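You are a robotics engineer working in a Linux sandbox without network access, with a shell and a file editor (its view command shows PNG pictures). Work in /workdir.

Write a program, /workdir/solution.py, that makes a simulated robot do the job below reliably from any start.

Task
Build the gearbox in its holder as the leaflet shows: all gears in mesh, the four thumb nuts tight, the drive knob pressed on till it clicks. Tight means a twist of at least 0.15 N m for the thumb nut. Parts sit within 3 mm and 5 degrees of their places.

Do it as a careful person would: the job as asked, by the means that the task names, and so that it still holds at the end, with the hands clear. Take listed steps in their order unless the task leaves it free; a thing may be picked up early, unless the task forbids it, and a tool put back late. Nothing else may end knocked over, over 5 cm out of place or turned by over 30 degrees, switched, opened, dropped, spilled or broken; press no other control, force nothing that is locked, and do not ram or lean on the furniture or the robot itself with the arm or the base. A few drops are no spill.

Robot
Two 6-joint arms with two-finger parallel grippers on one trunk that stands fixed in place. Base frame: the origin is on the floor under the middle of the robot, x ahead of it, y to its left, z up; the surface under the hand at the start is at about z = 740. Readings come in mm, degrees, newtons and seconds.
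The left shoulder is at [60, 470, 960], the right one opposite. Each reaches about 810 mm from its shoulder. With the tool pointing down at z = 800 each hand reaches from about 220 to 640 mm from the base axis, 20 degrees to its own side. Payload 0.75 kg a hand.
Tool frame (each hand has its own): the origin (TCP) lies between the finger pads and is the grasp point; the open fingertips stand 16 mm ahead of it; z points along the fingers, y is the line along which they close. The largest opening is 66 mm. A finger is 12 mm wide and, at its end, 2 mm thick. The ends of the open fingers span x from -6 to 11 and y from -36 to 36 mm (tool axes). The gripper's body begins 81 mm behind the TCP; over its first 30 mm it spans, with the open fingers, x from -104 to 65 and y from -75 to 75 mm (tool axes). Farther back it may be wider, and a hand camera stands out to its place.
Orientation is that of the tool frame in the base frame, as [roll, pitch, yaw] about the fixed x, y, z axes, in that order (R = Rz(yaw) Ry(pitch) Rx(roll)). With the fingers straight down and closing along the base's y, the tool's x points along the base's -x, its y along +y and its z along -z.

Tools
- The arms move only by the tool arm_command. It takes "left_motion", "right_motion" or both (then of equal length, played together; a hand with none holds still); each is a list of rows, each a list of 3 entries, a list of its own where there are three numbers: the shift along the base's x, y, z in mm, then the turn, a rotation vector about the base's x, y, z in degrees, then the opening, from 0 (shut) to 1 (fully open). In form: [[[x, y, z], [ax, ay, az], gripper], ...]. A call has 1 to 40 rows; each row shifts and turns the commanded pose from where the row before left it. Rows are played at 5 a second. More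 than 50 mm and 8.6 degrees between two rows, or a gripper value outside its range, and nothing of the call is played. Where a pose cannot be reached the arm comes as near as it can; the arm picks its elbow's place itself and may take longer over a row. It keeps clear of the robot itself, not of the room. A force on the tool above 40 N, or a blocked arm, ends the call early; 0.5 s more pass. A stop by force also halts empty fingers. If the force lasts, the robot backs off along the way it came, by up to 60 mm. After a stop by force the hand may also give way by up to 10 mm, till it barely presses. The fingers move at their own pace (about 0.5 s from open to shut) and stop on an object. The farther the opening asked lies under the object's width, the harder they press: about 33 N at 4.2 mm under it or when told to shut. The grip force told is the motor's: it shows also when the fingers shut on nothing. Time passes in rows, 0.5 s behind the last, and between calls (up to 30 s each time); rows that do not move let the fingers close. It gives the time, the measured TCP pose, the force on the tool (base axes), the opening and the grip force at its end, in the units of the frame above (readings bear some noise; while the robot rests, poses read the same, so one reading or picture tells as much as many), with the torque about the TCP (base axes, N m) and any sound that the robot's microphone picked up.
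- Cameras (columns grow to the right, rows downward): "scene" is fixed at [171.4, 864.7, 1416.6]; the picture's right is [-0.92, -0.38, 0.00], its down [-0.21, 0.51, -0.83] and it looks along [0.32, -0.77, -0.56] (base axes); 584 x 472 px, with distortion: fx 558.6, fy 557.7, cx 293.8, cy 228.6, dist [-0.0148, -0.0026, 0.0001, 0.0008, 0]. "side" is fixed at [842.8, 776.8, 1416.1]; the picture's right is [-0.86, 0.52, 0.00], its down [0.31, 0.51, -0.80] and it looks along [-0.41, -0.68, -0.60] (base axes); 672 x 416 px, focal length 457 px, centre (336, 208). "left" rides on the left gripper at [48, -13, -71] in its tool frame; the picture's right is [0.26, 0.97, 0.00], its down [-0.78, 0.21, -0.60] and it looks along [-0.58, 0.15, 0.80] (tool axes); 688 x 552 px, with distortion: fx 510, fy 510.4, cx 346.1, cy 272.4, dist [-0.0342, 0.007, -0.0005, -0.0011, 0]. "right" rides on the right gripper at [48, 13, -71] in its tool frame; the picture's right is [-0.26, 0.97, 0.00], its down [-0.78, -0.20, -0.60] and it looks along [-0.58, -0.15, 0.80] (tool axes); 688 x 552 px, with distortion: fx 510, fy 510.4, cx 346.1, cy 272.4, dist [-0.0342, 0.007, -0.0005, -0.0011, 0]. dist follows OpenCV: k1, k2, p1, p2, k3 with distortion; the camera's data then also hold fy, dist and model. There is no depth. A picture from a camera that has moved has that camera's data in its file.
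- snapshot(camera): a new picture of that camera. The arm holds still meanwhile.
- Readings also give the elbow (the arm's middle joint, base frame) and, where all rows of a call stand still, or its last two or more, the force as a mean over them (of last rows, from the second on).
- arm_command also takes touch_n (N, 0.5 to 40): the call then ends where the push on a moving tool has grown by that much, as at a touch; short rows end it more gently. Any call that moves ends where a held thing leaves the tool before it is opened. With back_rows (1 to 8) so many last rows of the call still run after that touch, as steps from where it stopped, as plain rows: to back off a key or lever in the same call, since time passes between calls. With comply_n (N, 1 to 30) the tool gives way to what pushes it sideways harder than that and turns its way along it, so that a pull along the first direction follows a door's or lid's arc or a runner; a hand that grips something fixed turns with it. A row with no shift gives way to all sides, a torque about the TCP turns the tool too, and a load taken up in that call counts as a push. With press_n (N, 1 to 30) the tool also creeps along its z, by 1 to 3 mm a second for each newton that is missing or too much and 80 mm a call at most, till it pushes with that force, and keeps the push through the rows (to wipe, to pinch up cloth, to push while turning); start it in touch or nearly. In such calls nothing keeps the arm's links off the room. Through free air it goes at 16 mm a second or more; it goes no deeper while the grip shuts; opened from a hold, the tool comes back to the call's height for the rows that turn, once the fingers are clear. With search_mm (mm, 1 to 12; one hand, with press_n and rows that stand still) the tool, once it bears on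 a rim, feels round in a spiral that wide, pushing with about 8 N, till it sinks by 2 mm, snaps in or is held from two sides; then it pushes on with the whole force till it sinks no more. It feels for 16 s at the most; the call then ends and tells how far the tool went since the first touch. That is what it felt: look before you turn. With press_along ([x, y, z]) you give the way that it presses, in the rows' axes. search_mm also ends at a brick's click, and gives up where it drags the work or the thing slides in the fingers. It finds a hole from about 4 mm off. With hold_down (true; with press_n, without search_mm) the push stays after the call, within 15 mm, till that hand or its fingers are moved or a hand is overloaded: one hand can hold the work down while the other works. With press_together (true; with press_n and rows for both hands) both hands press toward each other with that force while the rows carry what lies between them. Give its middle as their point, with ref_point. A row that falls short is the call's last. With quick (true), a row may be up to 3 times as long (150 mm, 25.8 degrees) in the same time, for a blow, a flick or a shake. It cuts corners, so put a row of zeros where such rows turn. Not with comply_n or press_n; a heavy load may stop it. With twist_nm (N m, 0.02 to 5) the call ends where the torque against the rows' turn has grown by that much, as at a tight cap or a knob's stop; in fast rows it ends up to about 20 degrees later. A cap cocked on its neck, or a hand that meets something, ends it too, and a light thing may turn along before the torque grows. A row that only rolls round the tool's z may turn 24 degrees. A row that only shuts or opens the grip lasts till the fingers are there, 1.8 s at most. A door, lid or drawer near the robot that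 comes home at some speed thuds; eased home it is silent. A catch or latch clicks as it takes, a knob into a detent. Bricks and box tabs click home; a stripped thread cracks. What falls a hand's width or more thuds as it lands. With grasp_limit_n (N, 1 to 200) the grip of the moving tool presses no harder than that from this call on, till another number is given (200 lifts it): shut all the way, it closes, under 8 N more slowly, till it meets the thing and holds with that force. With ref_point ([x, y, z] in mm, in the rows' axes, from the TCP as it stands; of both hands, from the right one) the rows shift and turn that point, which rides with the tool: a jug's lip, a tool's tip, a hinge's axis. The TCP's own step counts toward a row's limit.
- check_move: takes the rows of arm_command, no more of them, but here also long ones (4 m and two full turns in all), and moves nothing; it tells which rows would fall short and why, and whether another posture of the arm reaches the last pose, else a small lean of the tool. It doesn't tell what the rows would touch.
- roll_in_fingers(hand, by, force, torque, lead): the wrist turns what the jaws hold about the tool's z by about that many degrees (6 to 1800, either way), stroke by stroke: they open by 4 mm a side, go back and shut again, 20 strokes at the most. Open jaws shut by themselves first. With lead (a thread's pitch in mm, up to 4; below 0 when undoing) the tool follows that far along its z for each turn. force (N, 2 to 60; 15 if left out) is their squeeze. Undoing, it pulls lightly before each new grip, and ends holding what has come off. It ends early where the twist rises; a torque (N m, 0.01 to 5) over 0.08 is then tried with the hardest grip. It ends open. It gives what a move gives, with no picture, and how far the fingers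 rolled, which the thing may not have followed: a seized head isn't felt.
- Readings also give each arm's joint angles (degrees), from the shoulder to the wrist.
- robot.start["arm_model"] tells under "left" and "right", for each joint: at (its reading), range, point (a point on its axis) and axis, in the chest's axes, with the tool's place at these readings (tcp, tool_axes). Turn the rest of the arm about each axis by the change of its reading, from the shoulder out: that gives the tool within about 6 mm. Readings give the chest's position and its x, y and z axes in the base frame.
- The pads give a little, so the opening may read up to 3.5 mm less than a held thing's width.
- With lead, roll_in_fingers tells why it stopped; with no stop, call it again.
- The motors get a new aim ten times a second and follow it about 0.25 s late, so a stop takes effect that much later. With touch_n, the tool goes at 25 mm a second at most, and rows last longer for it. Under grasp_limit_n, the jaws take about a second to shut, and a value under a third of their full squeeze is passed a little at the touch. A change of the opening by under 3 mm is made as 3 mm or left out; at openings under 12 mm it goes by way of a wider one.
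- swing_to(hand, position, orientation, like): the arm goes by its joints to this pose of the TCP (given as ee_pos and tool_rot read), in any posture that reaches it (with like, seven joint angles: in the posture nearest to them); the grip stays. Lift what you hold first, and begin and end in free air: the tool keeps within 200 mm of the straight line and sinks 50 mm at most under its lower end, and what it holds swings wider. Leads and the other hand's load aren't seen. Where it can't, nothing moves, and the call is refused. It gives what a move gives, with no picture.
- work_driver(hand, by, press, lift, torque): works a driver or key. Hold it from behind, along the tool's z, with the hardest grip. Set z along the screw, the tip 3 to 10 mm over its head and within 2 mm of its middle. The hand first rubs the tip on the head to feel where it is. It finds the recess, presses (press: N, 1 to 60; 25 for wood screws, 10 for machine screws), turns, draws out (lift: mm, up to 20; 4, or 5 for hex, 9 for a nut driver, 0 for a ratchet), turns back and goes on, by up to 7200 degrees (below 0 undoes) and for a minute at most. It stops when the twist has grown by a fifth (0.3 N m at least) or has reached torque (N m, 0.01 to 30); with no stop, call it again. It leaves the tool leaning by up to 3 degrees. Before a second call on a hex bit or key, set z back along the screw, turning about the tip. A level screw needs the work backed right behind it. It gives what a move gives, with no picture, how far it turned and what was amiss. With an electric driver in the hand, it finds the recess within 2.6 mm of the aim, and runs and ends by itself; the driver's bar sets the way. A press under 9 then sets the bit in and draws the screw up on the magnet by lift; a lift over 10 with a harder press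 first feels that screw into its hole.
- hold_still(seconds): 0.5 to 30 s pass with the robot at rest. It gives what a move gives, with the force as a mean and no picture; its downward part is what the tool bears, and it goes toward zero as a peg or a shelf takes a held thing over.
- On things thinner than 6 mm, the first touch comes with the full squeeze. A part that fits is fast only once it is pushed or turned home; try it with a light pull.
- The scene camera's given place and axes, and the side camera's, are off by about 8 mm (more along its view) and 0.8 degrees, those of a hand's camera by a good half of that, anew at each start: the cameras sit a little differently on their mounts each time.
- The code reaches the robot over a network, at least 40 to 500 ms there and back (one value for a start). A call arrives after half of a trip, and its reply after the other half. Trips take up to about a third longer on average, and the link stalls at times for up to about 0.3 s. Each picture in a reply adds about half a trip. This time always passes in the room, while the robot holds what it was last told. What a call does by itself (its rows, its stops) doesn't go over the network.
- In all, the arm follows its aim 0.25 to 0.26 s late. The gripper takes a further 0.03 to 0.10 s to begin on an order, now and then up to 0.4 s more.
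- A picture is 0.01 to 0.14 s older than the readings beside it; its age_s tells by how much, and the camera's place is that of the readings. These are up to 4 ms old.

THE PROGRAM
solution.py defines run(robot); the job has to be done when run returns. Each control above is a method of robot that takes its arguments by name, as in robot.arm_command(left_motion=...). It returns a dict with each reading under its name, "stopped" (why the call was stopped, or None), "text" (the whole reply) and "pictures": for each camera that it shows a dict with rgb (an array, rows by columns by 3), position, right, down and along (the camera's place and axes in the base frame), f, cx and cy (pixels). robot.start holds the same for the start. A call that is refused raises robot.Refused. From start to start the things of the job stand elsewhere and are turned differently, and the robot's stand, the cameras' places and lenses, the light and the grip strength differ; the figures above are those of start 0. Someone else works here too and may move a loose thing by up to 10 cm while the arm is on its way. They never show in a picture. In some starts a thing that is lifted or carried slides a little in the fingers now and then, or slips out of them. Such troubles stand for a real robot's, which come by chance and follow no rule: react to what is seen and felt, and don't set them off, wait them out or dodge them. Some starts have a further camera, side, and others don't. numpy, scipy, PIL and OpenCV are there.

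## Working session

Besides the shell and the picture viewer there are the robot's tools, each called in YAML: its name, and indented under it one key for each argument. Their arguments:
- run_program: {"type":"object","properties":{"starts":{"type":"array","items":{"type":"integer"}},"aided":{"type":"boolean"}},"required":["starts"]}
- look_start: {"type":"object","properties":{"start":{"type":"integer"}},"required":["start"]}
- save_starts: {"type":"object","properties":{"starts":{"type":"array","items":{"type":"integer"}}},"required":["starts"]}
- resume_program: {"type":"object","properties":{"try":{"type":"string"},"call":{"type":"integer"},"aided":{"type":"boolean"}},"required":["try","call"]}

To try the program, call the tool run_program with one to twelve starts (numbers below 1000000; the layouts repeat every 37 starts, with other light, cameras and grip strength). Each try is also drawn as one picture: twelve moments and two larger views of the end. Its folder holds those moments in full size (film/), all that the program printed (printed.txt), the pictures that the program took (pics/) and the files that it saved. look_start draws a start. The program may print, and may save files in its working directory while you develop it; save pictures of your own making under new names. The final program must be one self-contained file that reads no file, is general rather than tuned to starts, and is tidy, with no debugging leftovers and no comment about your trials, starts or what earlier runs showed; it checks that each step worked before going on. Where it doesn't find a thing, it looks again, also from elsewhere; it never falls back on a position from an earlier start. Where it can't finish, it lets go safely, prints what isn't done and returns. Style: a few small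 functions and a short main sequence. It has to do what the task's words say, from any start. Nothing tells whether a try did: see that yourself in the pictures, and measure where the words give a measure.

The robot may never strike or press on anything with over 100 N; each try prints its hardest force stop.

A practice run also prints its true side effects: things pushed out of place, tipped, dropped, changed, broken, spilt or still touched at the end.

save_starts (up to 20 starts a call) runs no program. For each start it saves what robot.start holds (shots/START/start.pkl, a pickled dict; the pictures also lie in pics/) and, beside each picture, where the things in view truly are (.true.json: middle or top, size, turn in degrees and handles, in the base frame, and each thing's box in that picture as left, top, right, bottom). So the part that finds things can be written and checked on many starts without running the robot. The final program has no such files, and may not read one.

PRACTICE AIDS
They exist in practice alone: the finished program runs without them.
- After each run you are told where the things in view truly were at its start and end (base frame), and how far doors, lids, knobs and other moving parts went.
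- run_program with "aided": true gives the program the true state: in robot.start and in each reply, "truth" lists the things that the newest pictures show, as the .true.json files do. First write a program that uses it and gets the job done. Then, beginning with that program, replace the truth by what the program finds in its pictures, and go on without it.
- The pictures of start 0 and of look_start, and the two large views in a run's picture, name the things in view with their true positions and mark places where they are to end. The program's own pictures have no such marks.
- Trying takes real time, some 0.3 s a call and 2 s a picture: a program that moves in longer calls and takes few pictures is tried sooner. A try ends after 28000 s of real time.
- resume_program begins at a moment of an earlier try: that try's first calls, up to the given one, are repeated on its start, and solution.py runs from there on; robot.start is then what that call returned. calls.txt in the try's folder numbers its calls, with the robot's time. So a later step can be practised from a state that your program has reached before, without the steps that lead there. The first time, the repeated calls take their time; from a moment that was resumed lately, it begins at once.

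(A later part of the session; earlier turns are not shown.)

```bash
cd /workdir/dev; ls; wc -l *.py; cat build.sh; cat devlog.py
```

```text
arm.py
base.pkl
build.sh
c1.py
cell.py
col.py
devlog.py
e1.py
ed.py
exp10.py
exp11.py
exp12.py
exp13.py
exp14.py
exp15.py
exp16.py
exp17.py
exp18.py
exp4.py
exp5.py
exp6.py
exp7.py
exp8.py
exp9.py
f1.py
f10.py
f11.py
f12.py
f13.py
f14.py
f2.py
f3.py
f4.py
f5.py
f6.py
f7.py
f8.py
f9.py
fg.py
fg2.py
fit_bal.pkl
fit_gea.pkl
fit_mid.pkl
fit_out.pkl
fit_pla.pkl
fit_rin.pkl
fit_sun.pkl
fit_thu.pkl
g1.py
g2.py
h1.py
h2.py
h3.py
h4.py
h5.py
h6.py
h7.py
holders.pkl
i1.py
i2.py
i3.py
j1.py
j2.py
j3.py
j4.py
j5.py
j6.pkl
j6.py
job.py
k1.py
k2.py
k3.pkl
k3.py
k4.py
k5.pkl
k5.py
kin.py
last.py
layouts.pkl
m1.py
m2.py
mock.py
o1.txt
o2.txt
old1
p1.py
p2.py
parts.py
plan.py
q1.py
q10.py
q11.pkl
q11.py
q12.py
q13.py
q14.py
q2.py
q3.py
q4.py
q5.py
q6.py
q7.py
q8.py
q9.py
r1.py
r2.py
r3.py
r4.py
r5.py
r6.py
r7.py
s0.txt
s1.py
s1.txt
sim.py
t1.py
t2.py
t3.py
t4.py
tools.py
v1.py
v2.py
v3.py
v4.py
v5.py
v6.py
v7.py
v8.py
vis.py
   309 arm.py
    34 c1.py
   319 cell.py
    29 col.py
    59 devlog.py
   130 e1.py
     2 ed.py
    29 exp10.py
    33 exp11.py
    25 exp12.py
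     8 exp13.py
     5 exp14.py
    62 exp15.py
    66 exp16.py
    14 exp17.py
    70 exp18.py
    29 exp4.py
    20 exp5.py
    30 exp6.py
    22 exp7.py
    24 exp8.py
    20 exp9.py
    14 f1.py
    14 f10.py
    18 f11.py
    10 f12.py
    20 f13.py
    10 f14.py
     5 f2.py
     7 f3.py
     9 f4.py
    12 f5.py
     9 f6.py
     8 f7.py
    12 f8.py
    17 f9.py
    28 fg.py
    34 fg2.py
    23 g1.py
    17 g2.py
    25 h1.py
    39 h2.py
    10 h3.py
    24 h4.py
    15 h5.py
    13 h6.py
    13 h7.py
     8 i1.py
    14 i2.py
    24 i3.py
     7 j1.py
    18 j2.py
    42 j3.py
    22 j4.py
    10 j5.py
    21 j6.py
   324 job.py
     5 k1.py
    35 k2.py
    19 k3.py
    23 k4.py
    25 k5.py
    23 kin.py
   240 last.py
    74 m1.py
    21 m2.py
    47 mock.py
    18 p1.py
    14 p2.py
   248 parts.py
   113 plan.py
    15 q1.py
    10 q10.py
    22 q11.py
    26 q12.py
    29 q13.py
    32 q14.py
     6 q2.py
    16 q3.py
    16 q4.py
    17 q5.py
     5 q6.py
     8 q7.py
    27 q8.py
    10 q9.py
    24 r1.py
    23 r2.py
    18 r3.py
     9 r4.py
    19 r5.py
    17 r6.py
    13 r7.py
    14 s1.py
    49 sim.py
     7 t1.py
     8 t2.py
    19 t3.py
    10 t4.py
    88 tools.py
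     4 v1.py
     3 v2.py
     9 v3.py
     8 v4.py
    15 v5.py
     5 v6.py
    10 v7.py
    11 v8.py
   271 vis.py
  4033 total
#!/bin/bash
cd /workdir/dev; cat vis.py arm.py parts.py cell.py plan.py job.py last.py devlog.py "$@" | grep -v -E '^from (vis|arm|parts|cell|job|plan|tools|devlog) import' > ../solution.py; python3 -m py_compile ../solution.py
import pickle, time, os
LOG, TAG, CALLS, TRACE, SETBACKS = [], [''], [0], [], [0, 6]
_look = Arm.look
def _logged(self):
    d = _look(self)
    LOG.append(dict(tag=TAG[0], cam=self.name, pic={**d, 'rgb': cv2.imencode('.jpg', np.ascontiguousarray(d['rgb']), [1, 97, cv2.IMWRITE_JPEG_SAMPLING_FACTOR, cv2.IMWRITE_JPEG_SAMPLING_FACTOR_444])[1]}, q=self.q.copy(), width=self.width, time=self.reply.get('time'), call=CALLS[0]))
    print(f'  [pic {len(LOG) - 1} call {CALLS[0]} t {self.reply["time"]:.0f}]')
    return d
Arm.look = _logged
np.set_printoptions(suppress=True, precision=2, linewidth=170)
class Counted:
    def __init__(self, robot): self._r = robot
    def __getattr__(self, k):
        v = getattr(self._r, k)
        if k in ('start', 'Refused'): return v
        def call(*a, **kw):
            CALLS[0] += 1
            r = v(*a, **kw)
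            if k != 'snapshot':
                TRACE.append((CALLS[0], k, kw, {a: b for a, b in r.items() if a not in ('pictures', 'truth', 'text')}))
                odd = [l for l in r['text'].split('\n') if not l.startswith(('time', 'left', 'right', 'chest'))]
                if odd: print('  !!', CALLS[0], odd, [a for a in r if not a.startswith(('time', 'left', 'right', 'chest', 'text', 'stopped'))])
            return r
        return call
def budget(c):
    SETBACKS[0] += 1; mark(c, 'setback %d' % SETBACKS[0])
    if SETBACKS[0] > SETBACKS[1]: raise Unfinished('dev budget')
def state(c):
    return pickle.dumps(dict(holder=c.holder, stand=c.stand, busy=c.busy, things=[(t.part.name, t.pose, t.built) for t in c.things], calls=CALLS[0],
        arms=[{k: v for k, v in a.__dict__.items() if k != 'robot'} for a in c.arms], load=c.load and (c.load.arm.name, c.things.index(c.load.thing), c.load.held)))
MARKS = {}
def mark(c, name):
    MARKS[name] = state(c); print(f'== {name}: call {CALLS[0]} t {max(a.reply["time"] for a in c.arms):.0f} cpu {time.process_time():.0f} real {time.time() - T0:.0f}', flush=True)
    pickle.dump(MARKS, open('marks.pkl', 'wb'))
T0 = time.time()
def restore(robot, run, name):
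    s = pickle.loads(pickle.load(open(f'/workdir/runs/{run}/marks.pkl', 'rb'))[name])
    c = Cell.__new__(Cell); c.holder, c.stand, c.sightings, c.things, c.arms = s['holder'], s['stand'], [], [], []
    c.busy, c.casing, c.core, c.load, c.unseen = s.get('busy'), plate_shape(), None, None, 0
    for n, T, b in s['things']: c.things.append(Thing(next(p for p in PARTS if p.name == n), T))
    for t, (n, T, b) in sorted(zip(c.things, s['things']), key=lambda p: p[0].pose[2, 3] + 3 * (p[0].part in (SUN, MIDDLE))):
        if b:
            t.built = True
            take_in(c, t, c.holder @ shift(z=30 * round((T[2, 3] - PLATE) / 30)) if t.part in (RING, COVER) else T)
    for d in s['arms']:
        a = Arm.__new__(Arm); a.__dict__.update(d); a.robot = robot; c.arms.append(a)
        a.heard = []
        if 'leads' not in d:
            a.leads, a.doubts = LEADS.copy(), np.array([np.diag(spread ** 2) for spread in LEAD_SPREAD])
            a.read(robot.start if robot and a.name + '_ee_pos' in robot.start else a.reply); a.anchored = False
    for a in c.arms:
        if not hasattr(a, 'command'): a.command, a.anchored = a.motor_pose(a.at_ease()), False
    if s.get('load'): c.load = Load(c, c.arms[s['load'][0] == 'right'], c.things[s['load'][1]], s['load'][2])
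    CALLS[0] = s['calls']
    return c
def dump(c, **more):
    log = [{**l, 'fits': [(sh.__dict__, T) for sh, T in l.get('fits', [])]} for l in LOG]
    pickle.dump(dict(log=log, trace=TRACE, holder=c.holder, cal={a.name: a.errors for a in c.arms}, leads={a.name: a.leads for a in c.arms}, **more), open('log.pkl', 'wb'))
def say(*a): print(*a, flush=True)
```

```bash
cd /workdir/dev; cat job.py last.py
```

```text
from plan import *

IN_HAND, SEATED = (2, 0.8, 2, 1.5, 10, 6), (0.7, 0.7, 5, 0.7, 0.7, 10)
PIVOTS = ((0, 0), (0, 3), (0, -3), (4, 0), (-4, 0), (0, 7), (0, -7), (10, 0), (-10, 0), (20, 0), (-20, 0), (35, 0), (-35, 0))
TRIES = 12


def persist(action, *arguments):
    """Do something, and do it anew where it meets a setback."""
    for _ in range(2):
        try:
            return action(*arguments)
        except Setback as trouble:
            print(f'Trying again: {trouble}')
    return action(*arguments)


class Load:
    """A thing in a hand."""

    def __init__(self, cell, arm, thing, held):
        self.cell, self.arm, self.thing, self.part, self.held = cell, arm, thing, thing.part, held

    @property
    def pose(self):
        return self.arm.pose @ self.held

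    def tool_for(self, T):
        return T @ inv(self.held)

    def height(self, goal):
        return self.pose[2, 3] - goal[2, 3]

    def feel(self):
        self.thing.pose = upright(self.pose)
        if self.arm.width < 0.6 * self.part.width:
            self.cell.load = None
            raise Setback('it is not in the fingers')

    def look(self):
        """See how the thing lies in the fingers now; gives the picture."""
        self.feel()
        view, prior = View(self.arm), inv(self.arm.mount) @ self.held
        pads = upright(inv(self.held) @ shift(*PAD) @ turn(y=-180))
        others = [view.fingers, (HOLDER, inv(view.camera) @ self.cell.holder)]
        guesses = [prior @ pads @ turn(y=pitch, z=yaw) @ inv(pads) for pitch, yaw in PIVOTS]
        best, share = prior, 0
        for k in range(len(guesses) + 3):
            if k == len(PIVOTS):
                guesses += [T for _, T in view.search(self.part.shape, guesses, 40, others)] + 3 * [prior]
            T, matched, _ = view.fit(self.part.shape, guesses[k], IN_HAND, others, (10, 8, 6, 4, 3, 2, 2), prior, pads)
            matched -= 0.005 * tilt_of(inv(prior) @ T)
            if matched > share + 0.02:
                best, share = T, matched
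            if share > (0.72 if k > 6 else 0.84):
                break
        say('  in hand', twist(inv(pads) @ inv(prior) @ best @ pads), 'share %.2f' % share, k, 'width', self.arm.width)  # dev
        LOG[-1].update(tag='held', fits=[(self.part.shape, best)])  # dev
        if share < 0.5:
            raise Setback('it cannot be made out in the fingers')
        self.held = self.arm.mount @ best
        return view

    def reachable(self, T):
        tool = self.tool_for(T)
        return self.arm.strain(tool) < np.inf and room_for(self.arm, tool, hand_skin(self.part.width), self.cell.posts(self.thing, T)) > -1

    def go(self, T, **options):
        self.arm.move(self.tool_for(T), **options)
        self.feel()

    def carry(self, T):
        self.cell.travel(self.arm, self.tool_for(T), hang=self.arm.pose[2, 3] - self.pose[2, 3])
        self.feel()

    def sink(self, goal, depth, guided):
        """One short step down toward the goal; gives whether it went freely."""
        before = self.height(goal)
        free = self.arm.sink(depth, self.tool_for(shift(z=before - depth) @ goal) if guided else None)
        say('   sink %.1f' % depth, twist(inv(goal) @ self.pose), 'F %.1f' % self.arm.push, 'g' * guided)  # dev
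        self.feel()
        return before - self.height(goal) > (0.25 if free else 0.55) * depth

    def wriggle(self, goal, radius):
        """Feel round the goal for the way in; gives whether it sank."""
        before = self.height(goal)
        rocking = min(np.degrees(radius / self.part.lever), 12) if self.part.period else 0
        self.arm.spiral(self.tool_for(shift(z=before) @ goal), self.held[:3, 3], radius, rocking)
        say('   spiral %.1f' % radius, twist(inv(goal) @ self.pose), 'F %.1f' % self.arm.push)  # dev
        self.feel()
        return before - self.height(goal) > 0.9

    def lower(self, goal, floor, guided=True):
        """Feel the way down till the thing is only floor above the goal, or till it sticks for good."""
        radii = [2.8, 2.2, 1.6]
        while self.height(goal) > floor + 1:
            free = self.sink(goal, np.clip(self.height(goal) - floor, 2.5, 6 if self.height(goal) > 25 else 4.5), guided)
            while not free:
                if self.height(goal) < floor + 1.6 or not radii:
                    return
                free = self.wriggle(goal, radii.pop())

    def let_go(self):
        self.thing.pose, self.cell.load = upright(self.pose), None
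        self.arm.grip(min(self.part.width + 7, 66))
        self.arm.move(shift(z=30) @ self.arm.pose, speed=10, settle=False)

    def set_down(self, place):
        self.carry(shift(z=12) @ place)
        self.lower(place, -0.5)
        self.let_go()
        self.thing.pose[2, 3] = TABLE


class Step:
    """How a part goes in. seats() gives the poses that will do. Heights above the seat: the entries, at which it has
    to fit the loose core and then the fixed casing; firm, below which it may be let go; and floor, where it is."""

    def __init__(self, part, seats, core=(), casing=(), firm=0.0, floor=1.5, finish=Load.let_go):
        self.part, self.seats, self.core, self.entries = part, seats, core, (*core, *casing)
        self.firm, self.floor, self.finish = firm, floor, finish

    def seat_near(self, T):
        """The seat that is turned most nearly as this pose is."""
        seats = [seat @ copy for seat in self.seats() for copy in self.part.copies()]
        seat = min(seats, key=lambda seat: abs(wrap(yaw_of(seat) - yaw_of(T))))
        return frame(seat[:3, 3], upright(T)[:3, :3]) if not self.part.period else seat


def see(cell, view, thing, guesses, reach, spread):
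    """The thing's pose if the picture shows it near one of the guesses, else None."""
    turns = (0, -8, 8) if thing.part.period else (0,)
    found = [view.match(thing.shape, [T @ turn(z=a) for a in turns], reach, spread, cell.around(thing, T)) for T in guesses]
    T, share, seen = max(found, key=lambda find: find[1] * (find[2] > 0.15))
    say('  see', thing.part.name, twist(inv(guesses[0]) @ T), 'share %.2f seen %.2f' % (share, seen))  # dev
    LOG[-1].update(tag='see'), LOG[-1].setdefault('fits', []).append((thing.shape, inv(view.camera) @ T))  # dev
    return T if share > 0.58 and seen > 0.15 else None


def take(cell, arm, thing, goals):
    """Pick a loose thing up in a grip that suits the goals; gives the load and the goal that it suits."""
    part = thing.part
    T = see(cell, cell.watch(arm, apply(thing.pose, (0, 0, part.height / 2))), thing, [thing.pose], 24, STANDING)
    if T is None or abs(T[2, 3] - thing.pose[2, 3]) > 5:
        raise Setback('it is not where it was')
    thing.pose = upright(T)
    merit, pick, goal = choose_grip(cell, arm, thing, goals)
    if pick is None:
        raise Setback('there is no room to grip it')
    say('  grip', arm.name, 'merit %.1f lean %.0f swing %.0f' % (merit, 180 - tilt_of(pick), arm.swing(pick)), thing.pose[:3, 3])  # dev
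    pads = apply(inv(thing.pose) @ pick, PAD)
    middle = pads * (0, 0, 1) if part in SMALL else pads
    cell.travel(arm, shift(z=part.height - part.tips + 14) @ pick, opening=min(part.width + 14 + 2 * np.linalg.norm(pads - middle), 66))
    arm.line_up(pick, PAD, 10, 1.3)
    arm.sink(arm.pose[2, 3] - pick[2, 3])
    say('  at pick', twist(inv(pick) @ arm.pose), 'F %.1f' % arm.push)  # dev
    arm.grip(0, grasp_limit_n=200)
    held = inv(arm.pose) @ thing.pose
    cell.load = load = Load(cell, arm, thing, shift(y=-apply(held, middle)[1]) @ held)
    load.feel()
    arm.move(shift(z=30) @ arm.pose, speed=8)
    load.look()
    return load, goal


def enter(load, step, goal, error):
    """Bring the load down from above its first entry; gives whether it got firmly in."""
    for entry in step.entries:
        target = error @ (load.cell.on_core(goal) if entry in step.core else goal)
        load.arm.line_up(load.tool_for(shift(z=entry - 0.5) @ target), load.held[:3, 3], load.part.lever, 0.5)
        load.sink(target, load.height(target) - entry - 0.5, False)
        load.lower(target, max(entry - 4, step.floor), guided=False)
        if load.height(target) > max(entry - 2.3, step.firm) or np.hypot(*(load.pose - target)[:2, 3]) > 6:
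            return False
    load.lower(error @ goal, step.floor)
    return load.height(error @ goal) < step.firm


def insert(load, step, goal):
    """Carry the load over its seat and lower it in, looking again and starting anew where it sticks."""
    def seat():
        T = step.seat_near(goal)
        if not all(load.reachable(shift(z=z) @ T) for z in (step.floor, above)):
            raise Setback('it lies badly in the fingers')
        return T

    above = step.entries[0] + 13
    load.carry(shift(z=above) @ seat())
    load.arm.heard.clear()
    for twist_by in (0, 0, 8, -8, 0):
        error = load.cell.register(load.look())
        goal = seat()
        if enter(load, step, goal @ turn(z=twist_by * (load.part in GEARS)), error):
            return step.finish(load)
        say('  stuck at %.1f' % load.height(goal))  # dev
        load.go(shift(z=above - load.height(goal)) @ load.pose, speed=5)
    raise Setback('it does not go in')


def is_seated(cell, arm, thing, step):
    """Look whether the thing sits in its seat; where it sits higher, its pose is noted."""
    seat = step.seat_near(thing.pose)
    for swing in (0, 30):
        view = cell.watch(arm, apply(seat, (0, 0, thing.part.height / 2)), swing=swing)
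        T = see(cell, view, thing, [seat], 12, SEATED)
        if T is None or T[2, 3] - seat[2, 3] > 2:
            T = see(cell, view, thing, [shift(z=z) @ seat for z in (0, 5, 10, 15, 20, *step.entries)], 12, SEATED)
        if T is not None:
            thing.pose = upright(T)
            thing.built = T[2, 3] - seat[2, 3] < 2
            if thing.built:
                take_in(cell, thing, seat)
                cell.register(view)
            return thing.built
    seek(cell, arm, thing)
    return False


def take_in(cell, thing, seat):
    """Make a seated thing part of what is known of the gearbox."""
    thing.pose[2, 3] = seat[2, 3]
    if thing.part in (RING, COVER):
        cell.casing.add(thing.shape, seat[2, 3] - PLATE)
    elif thing.part in (OUTPUT, MIDDLE, SUN):
        cell.core, thing.shape = thing, shaft_shape(32) if thing.part is SUN else carrier_shape(thing.part.posts[0, 3])
    elif thing.part is PLANET:
        count = sum(other.built and other.part is PLANET for other in cell.things)
        cell.core.shape = carrier_shape(cell.core.part.posts[0, 3], (count - 1) % 3 + 1)


def seek(cell, arm, thing):
    """Look for a thing that is not where it was: round that place first, then all over the table."""
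    cell.things = [other for other in cell.things if other is not thing]
    for distance, swing in ((260, 0), (330, 30), (330, -30)):
        cell.find([cell.watch(arm, np.r_[thing.pose[:2, 3], TABLE], distance, swing)])
        if not cell.missing(thing.part):
            return
    find_all(cell)


def find_all(cell):
    for swing in (0, 7, -7):
        if any(cell.find(cell.sweep(arm, swing)) for arm in cell.arms):
            return


def put_away(cell):
    """Set down on a free place of the table whatever a hand holds; gives whether there was something."""
    load = cell.load
    if load:
        load.feel()
        places = [shift(*place[:3, 3]) @ turn(z=yaw_of(load.pose) + a) for place in free_places(cell, load.thing)[:240:4] for a in range(-90, 91, 30)]
        hand, posts = hand_skin(load.part.width, min(load.part.width + 7, 66)), cell.posts(load.thing)
        load.set_down(best_pose(load.arm, map(load.tool_for, places), hand, posts)[1] @ load.held)
    return bool(load)


def next_pick(cell, step):
    """Arm, thing and goals for the next pick, and whether these are its seats rather than a place on the table."""
    loose = [thing for thing in cell.things if thing.part is step.part and not thing.built]
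    if not loose:
        raise Unfinished(f'no {step.part.name} can be found')
    astray = [thing for thing in loose if cell.is_over_gearbox(thing.pose)]
    seats = [shift(z=step.floor) @ seat for seat in step.seats()]
    arm, thing, goals = not astray and choose_clearing(cell) or choose_way(cell, astray or loose, seats)
    return arm, thing, goals, goals is seats


def install(cell, step):
    """Build one part in, and try anew where something goes amiss."""
    for _ in range(TRIES):
        arm, thing, goals, direct = next_pick(cell, step)
        try:
            load, goal = take(cell, arm, thing, goals)
            if not direct:
                load.set_down(goal)
                continue
            insert(load, step, goal)
            thing.built = step.part is KNOB
        except Setback as trouble:
            print(f'{thing.part.name}: {trouble}')
            budget(cell)  # dev
            if persist(put_away, cell):
                continue
        if not direct or not cell.is_over_gearbox(thing.pose):
            persist(seek, cell, arm, thing)
        elif thing.built or persist(is_seated, cell, arm, thing, step):
            mark(cell, step.part.name + ' %d' % sum(t.built and t.part is step.part for t in cell.things))  # dev
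            return thing
        else:  # dev
            say('== not seated'); budget(cell)  # dev
    raise Unfinished(f'the {step.part.name} would not go in')


def planet_seat(cell, k):
    """Pose of a planet on a pin of the carrier, with its teeth in the ring's gaps."""
    x, y, z = apply(inv(cell.holder) @ cell.core.pose, (*PINS[k], cell.core.part.posts[0, 3]))
    angle = np.degrees(np.arctan2(y, x))
    return cell.holder @ turn(z=angle) @ shift(*PINS[0], z) @ turn(z=15 - 3 * angle)


def sun_seats(cell, rise):
    """Poses of a gear amid the carrier's planets, with its teeth in their gaps."""
    T = inv(cell.holder) @ cell.core.pose
    z = T[2, 3] + cell.core.part.posts[0, 3] + rise
    return [cell.holder @ shift(z=z) @ turn(z=4 * yaw_of(T) + a) for a in range(0, 120, 30)]


def survey(cell):
    """Find the holder, learn the arms' errors on it, and find the parts."""
    for arm in cell.arms:
        cell.park(arm)
    for swing in (0, 7, -7):
        views = [view for arm in cell.arms for view in cell.sweep(arm, swing)]
        cell.holder, cell.sightings = cell.spot_holder(views), []
        if cell.holder is not None and all(cell.calibrate(arm) or cell.calibrate(arm) for arm in cell.arms[::-1]):
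            say(len(cell.sightings), twist(cell.holder), np.linalg.norm(cell.adjust(), axis=1).max())  # dev
            if not cell.find(views):
                say('missing', len(cell.things))  # dev
                find_all(cell)
            say(*[(t.part.name[:3], t.pose[:2, 3].round().astype(int).tolist()) for t in cell.things])  # dev
            mark(cell, 'survey')  # dev
            return
    raise Unfinished('the holder cannot be made out')
from job import *

NUT_FREE, NUT_NEARLY_HOME, KNOB_HOME, PITCH = 82.2, 77.3, 91, 1.0
TIGHT = np.array([0.14, 0.2, 0.3])
CROSSWISE = STUDS[[0, 2, 1, 3]]


def row_angle(T):
    """How far a row may turn the hand round an upright axis: the more it leans, the less."""
    return min(20, 5 / max(np.hypot(*T[:2, 2]), 0.01))


def about(axis, angle):
    return shift(*axis) @ turn(z=angle) @ shift(*-axis)


def turn_nut(arm, axis, by, **options):
    """Turn what the hand holds clockwise round the upright through axis, bearing down a little; gives whether it got there."""
    start, n = arm.pose, int(by / row_angle(arm.pose)) + 1
    poses = [about(axis, -a) @ shift(z=-PITCH * a / 360) @ start for a in by * np.arange(1, n + 1) / n]
    with suppress(Setback):
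        arm.play(arm.aims_along(poses, push=3)[0], quick=True, **options)
    say('  turned %d' % by, twist(inv(poses[-1]) @ arm.pose), 'z %.1f' % (apply(arm.pose, PAD)[2] - PLATE), 'w', arm.width, arm.reply[arm.name + '_grip_force'], arm.reply[arm.name + '_contact_force'], arm.moment, 'felt %.2f' % twist_felt(arm), 't', arm.reply['time'])  # dev
    return not arm.reply['stopped'] and np.linalg.norm(apply(arm.pose, PAD) - apply(poses[-1], PAD)) < 4


def twist_felt(arm):
    """The twist (N m) against a clockwise turn, less what the wrist's own friction adds at this lean."""
    return arm.moment[2] - 0.03 - 0.15 * (1 - arm.pose[2, 2] ** 2)


def start_thread(load):
    """Give a nut that sits on the tip of its stud a first turn, and let go."""
    arm, axis = load.arm, load.pose[:3, 3]
    hand, posts = hand_skin(NUT.width, NUT.width + 7), load.cell.posts(load.thing, load.pose)
    room = next((a for a in range(10, 240, 10) if rate(arm, about(axis, -a) @ arm.pose, hand, posts) < -20), 240)
    turn_nut(arm, axis, max(room - 10, 20))
    load.let_go()


class Stroke:
    """The poses in which one arm turns a nut, from the first grip to the last."""

    def __init__(self, cell, nut, stud):
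        self.cell, self.nut, self.axis = cell, nut, apply(cell.holder, (*stud, 0))
        hand, posts = hand_skin(NUT.width, NUT.width + 14), cell.posts(nut, nut.pose)
        ways = [(*best_stroke(arm, [shift(*self.axis + (0, 0, NUT_NEARLY_HOME)) @ copy @ NUT.grips(lean)[0] for copy in NUT.copies()],
                              hand, posts), lean, arm) for arm in cell.arms for lean in LEANS]
        merit, self.poses, lean, self.arm = max(ways, key=lambda way: way[0] + len(way[1]) / 3 - way[2] / 12)
        if merit == -np.inf:
            raise Unfinished('no hand can turn a thumb nut')
        self.angle = 10 * len(self.poses) - 10
        say('  strokes', self.arm.name, 'merit %.1f' % merit, lean, self.angle)  # dev

    @property
    def level(self):
        return self.nut.pose[2, 3] - PLATE

    @property
    def first(self):
        return shift(z=self.level - NUT_NEARLY_HOME) @ self.poses[0]

    def do(self, work):
        """Come to the nut, work on it, and leave it with open fingers."""
        self.cell.use(self.arm)
        self.cell.travel(self.arm, shift(z=24) @ self.first, opening=NUT.width + 14)
        try:
            self.come()
            self.look()
            work(self)
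        finally:
            self.arm.grip(NUT.width + 14)
            self.arm.move(shift(z=30) @ self.arm.pose, speed=10, settle=False)

    def look(self):
        """See how far down the nut is."""
        guesses = [shift(*self.axis[:2], self.nut.pose[2, 3] + z) for z in (0, 3, -3)]
        T = see(self.cell, View(self.arm), self.nut, guesses, 12, SEATED)
        if T is None:
            raise Setback('it is not on its stud')
        self.nut.pose = shift(*self.axis[:2], T[2, 3])
        say('  nut at %.2f' % self.level, twist(inv(self.first) @ self.arm.pose))  # dev

    def grip(self, force):
        self.arm.grip(0, grasp_limit_n=force)
        if not 0.8 * NUT.width < self.arm.width < 1.2 * NUT.width:
            raise Setback('the fingers do not close on it')

    def go_back(self):
        """Open the fingers and take them back to the first grip."""
        arm = self.arm
        arm.grip(NUT.width + 14)
        arm.anchor()
        back = wrap(heading_of(self.first) - heading_of(arm.pose) - 150) + 150
        angles = np.linspace(-back, 0, int(abs(back) / (1.2 * row_angle(arm.pose))) + 2)[1:]
        aims = arm.aims_along([about(self.axis, a) @ self.first for a in angles])[0]
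        arm.play(aims + aims[-1:], quick=True)
        self.come()

    def come(self):
        for _ in range(3):
            if np.linalg.norm(apply(self.arm.pose, PAD) - apply(self.first, PAD)) > 3.5:
                self.arm.move(self.first, speed=6)


def run_down(stroke):
    """Spin a nut down till it is just short of the cover."""
    idle = 0
    while stroke.level > NUT_NEARLY_HOME + 0.15:
        before, turned, smooth = stroke.level, 0, True
        while smooth and turned < 500 and stroke.level > NUT_NEARLY_HOME + 0.1:
            by = min(stroke.angle, 360 * (stroke.level - NUT_NEARLY_HOME) / PITCH)
            stroke.grip(15)
            smooth, turned = turn_nut(stroke.arm, stroke.axis, by, twist_nm=0.2), turned + by
            stroke.nut.pose[2, 3] -= PITCH * by / 360 * smooth
            stroke.go_back()
        stroke.look()
        idle = idle + 1 if before - stroke.level < 0.3 else 0
        if idle and stroke.level < NUT_NEARLY_HOME + 1:
            return
        if idle > 2:
            raise Setback('it does not run down its thread')


def tighten(stroke):
    """Turn a nut on in short steps till the wrist has felt again and again that it is tight."""
    tight, turned = 0, 0
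    while turned < 1200:
        stroke.grip(200)
        for _ in range(stroke.angle // 20):
            smooth, turned = turn_nut(stroke.arm, stroke.axis, 20), turned + 20
            tight += np.sum(twist_felt(stroke.arm) > TIGHT)
            if tight >= 5 or not smooth:
                break
        stroke.go_back()
        if tight >= 5:
            stroke.look()
            if stroke.level < NUT_NEARLY_HOME + 0.3:
                return
            tight = 0
    raise Unfinished('a thumb nut does not get tight')


def has_clicked(arm):
    return any('snap' in sound or 'click' in sound for sound in arm.heard)


def press_home(load):
    """Push the knob down its shaft, harder and harder, till it clicks; then let go."""
    arm = load.arm
    for push in 3 * (10, 16, 21, 25, 29, 33, 0):
        if has_clicked(arm):
            return load.let_go()
        with suppress(Setback):
            if push:
                arm.sink(1.5, push=push)
            else:
                arm.grip(KNOB.width + 7)
                arm.move(load.tool_for(shift(*load.cell.core.pose[:2, 3], PLATE + KNOB_HOME + 1) @ turn(z=yaw_of(load.pose))), speed=5)
                arm.grip(0)
        say('  press', push, twist(inv(load.cell.holder) @ load.pose), arm.reply[arm.name + '_contact_force'], arm.width)  # dev
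    load.let_go()
    raise Unfinished('the drive knob does not click home')


def at(cell, z, place=(0, 0)):
    """The seat at this height over the base plate."""
    return lambda: [cell.holder @ shift(*place, z)]


def handy(seats):
    """Those seats of a carrier in which no pin stands on the far side, where a hand could hardly reach it."""
    return [seat for seat in seats if abs(wrap(yaw_of(seat) - 60, 120)) < 22]


def stack(cell):
    """The leaflet's steps up to the nuts, in their order."""
    outputs = handy(cell.holder @ shift(z=-8.6) @ turn(z=a) for a in range(0, 120, 15))
    planets = [Step(PLANET, lambda k=k: [planet_seat(cell, k)], core=[19.5], firm=14.5) for k in range(3)]
    return [Step(OUTPUT, lambda: outputs, casing=[8.6], firm=3.5, floor=1),
            Step(RING, at(cell, 0), casing=[STUD_TOP], firm=STUD_TOP - 6), *planets,
            Step(MIDDLE, lambda: handy(sun_seats(cell, 1)), core=[20.1, 11.1], firm=7),
            Step(RING, at(cell, 30), casing=[STUD_TOP - 30], firm=STUD_TOP - 36), *planets,
            Step(SUN, lambda: sun_seats(cell, 0), core=[21.1, 12.1], firm=8),
            Step(COVER, at(cell, 60), core=[SHAFT_TOP - 60], casing=[STUD_TOP - 60], firm=18),
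            Step(BEARING, at(cell, 79), core=[SHAFT_TOP - 79], firm=12, floor=5)]


def screw_on(cell, stud):
    """Put a nut on a stud and spin it down; where it drops off again, begin anew."""
    step = Step(NUT, at(cell, NUT_FREE, stud), casing=[STUD_TOP - NUT_FREE], firm=1.3, floor=-0.8, finish=start_thread)
    nut = install(cell, step)
    for _ in range(4):
        stroke = Stroke(cell, nut, stud)
        try:
            stroke.do(run_down)
            return stroke
        except Setback as trouble:
            print(f'{NUT.name}: {trouble}')
            if not persist(is_seated, cell, stroke.arm, nut, step):
                nut = install(cell, step)
    raise Unfinished('a thumb nut does not run down its thread')


def fasten(cell):
    """Spin all four nuts down, tighten them crosswise, and go over them once more."""
    nuts = [screw_on(cell, stud).nut for stud in CROSSWISE]
    mark(cell, 'down')  # dev
    for nut, stud in 2 * list(zip(nuts, CROSSWISE))[::-1]:
        persist(Stroke(cell, nut, stud).do, tighten)
        mark(cell, 'tight %d %d' % tuple(np.sign(stud)))  # dev


def withdraw(cell):
    """Set down what is held, let go, and take both hands clear."""
    with suppress(Setback):
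        persist(put_away, cell)
    for arm in cell.arms:
        with suppress(Setback):
            if arm.name == cell.busy:
                arm.grip(min(arm.width + 7, 66))
                persist(cell.park, arm)


def run(robot):
    robot = Counted(robot)  # dev
    cell = Cell(robot)
    try:
        persist(survey, cell)
        for step in stack(cell):
            install(cell, step)
        fasten(cell)
        install(cell, Step(KNOB, at(cell, KNOB_HOME), core=[SHAFT_TOP - KNOB_HOME], firm=4.5, floor=0.5, finish=press_home))
        print('The gearbox is built.')
    except (Unfinished, Setback) as trouble:
        print(f'Not done: {trouble}.')
    finally:  # dev
        dump(cell)  # dev
    withdraw(cell)
    say('== end', SETBACKS[0], 'setbacks;', [k for k in MARKS if 'setb' not in k][-1])  # dev
```

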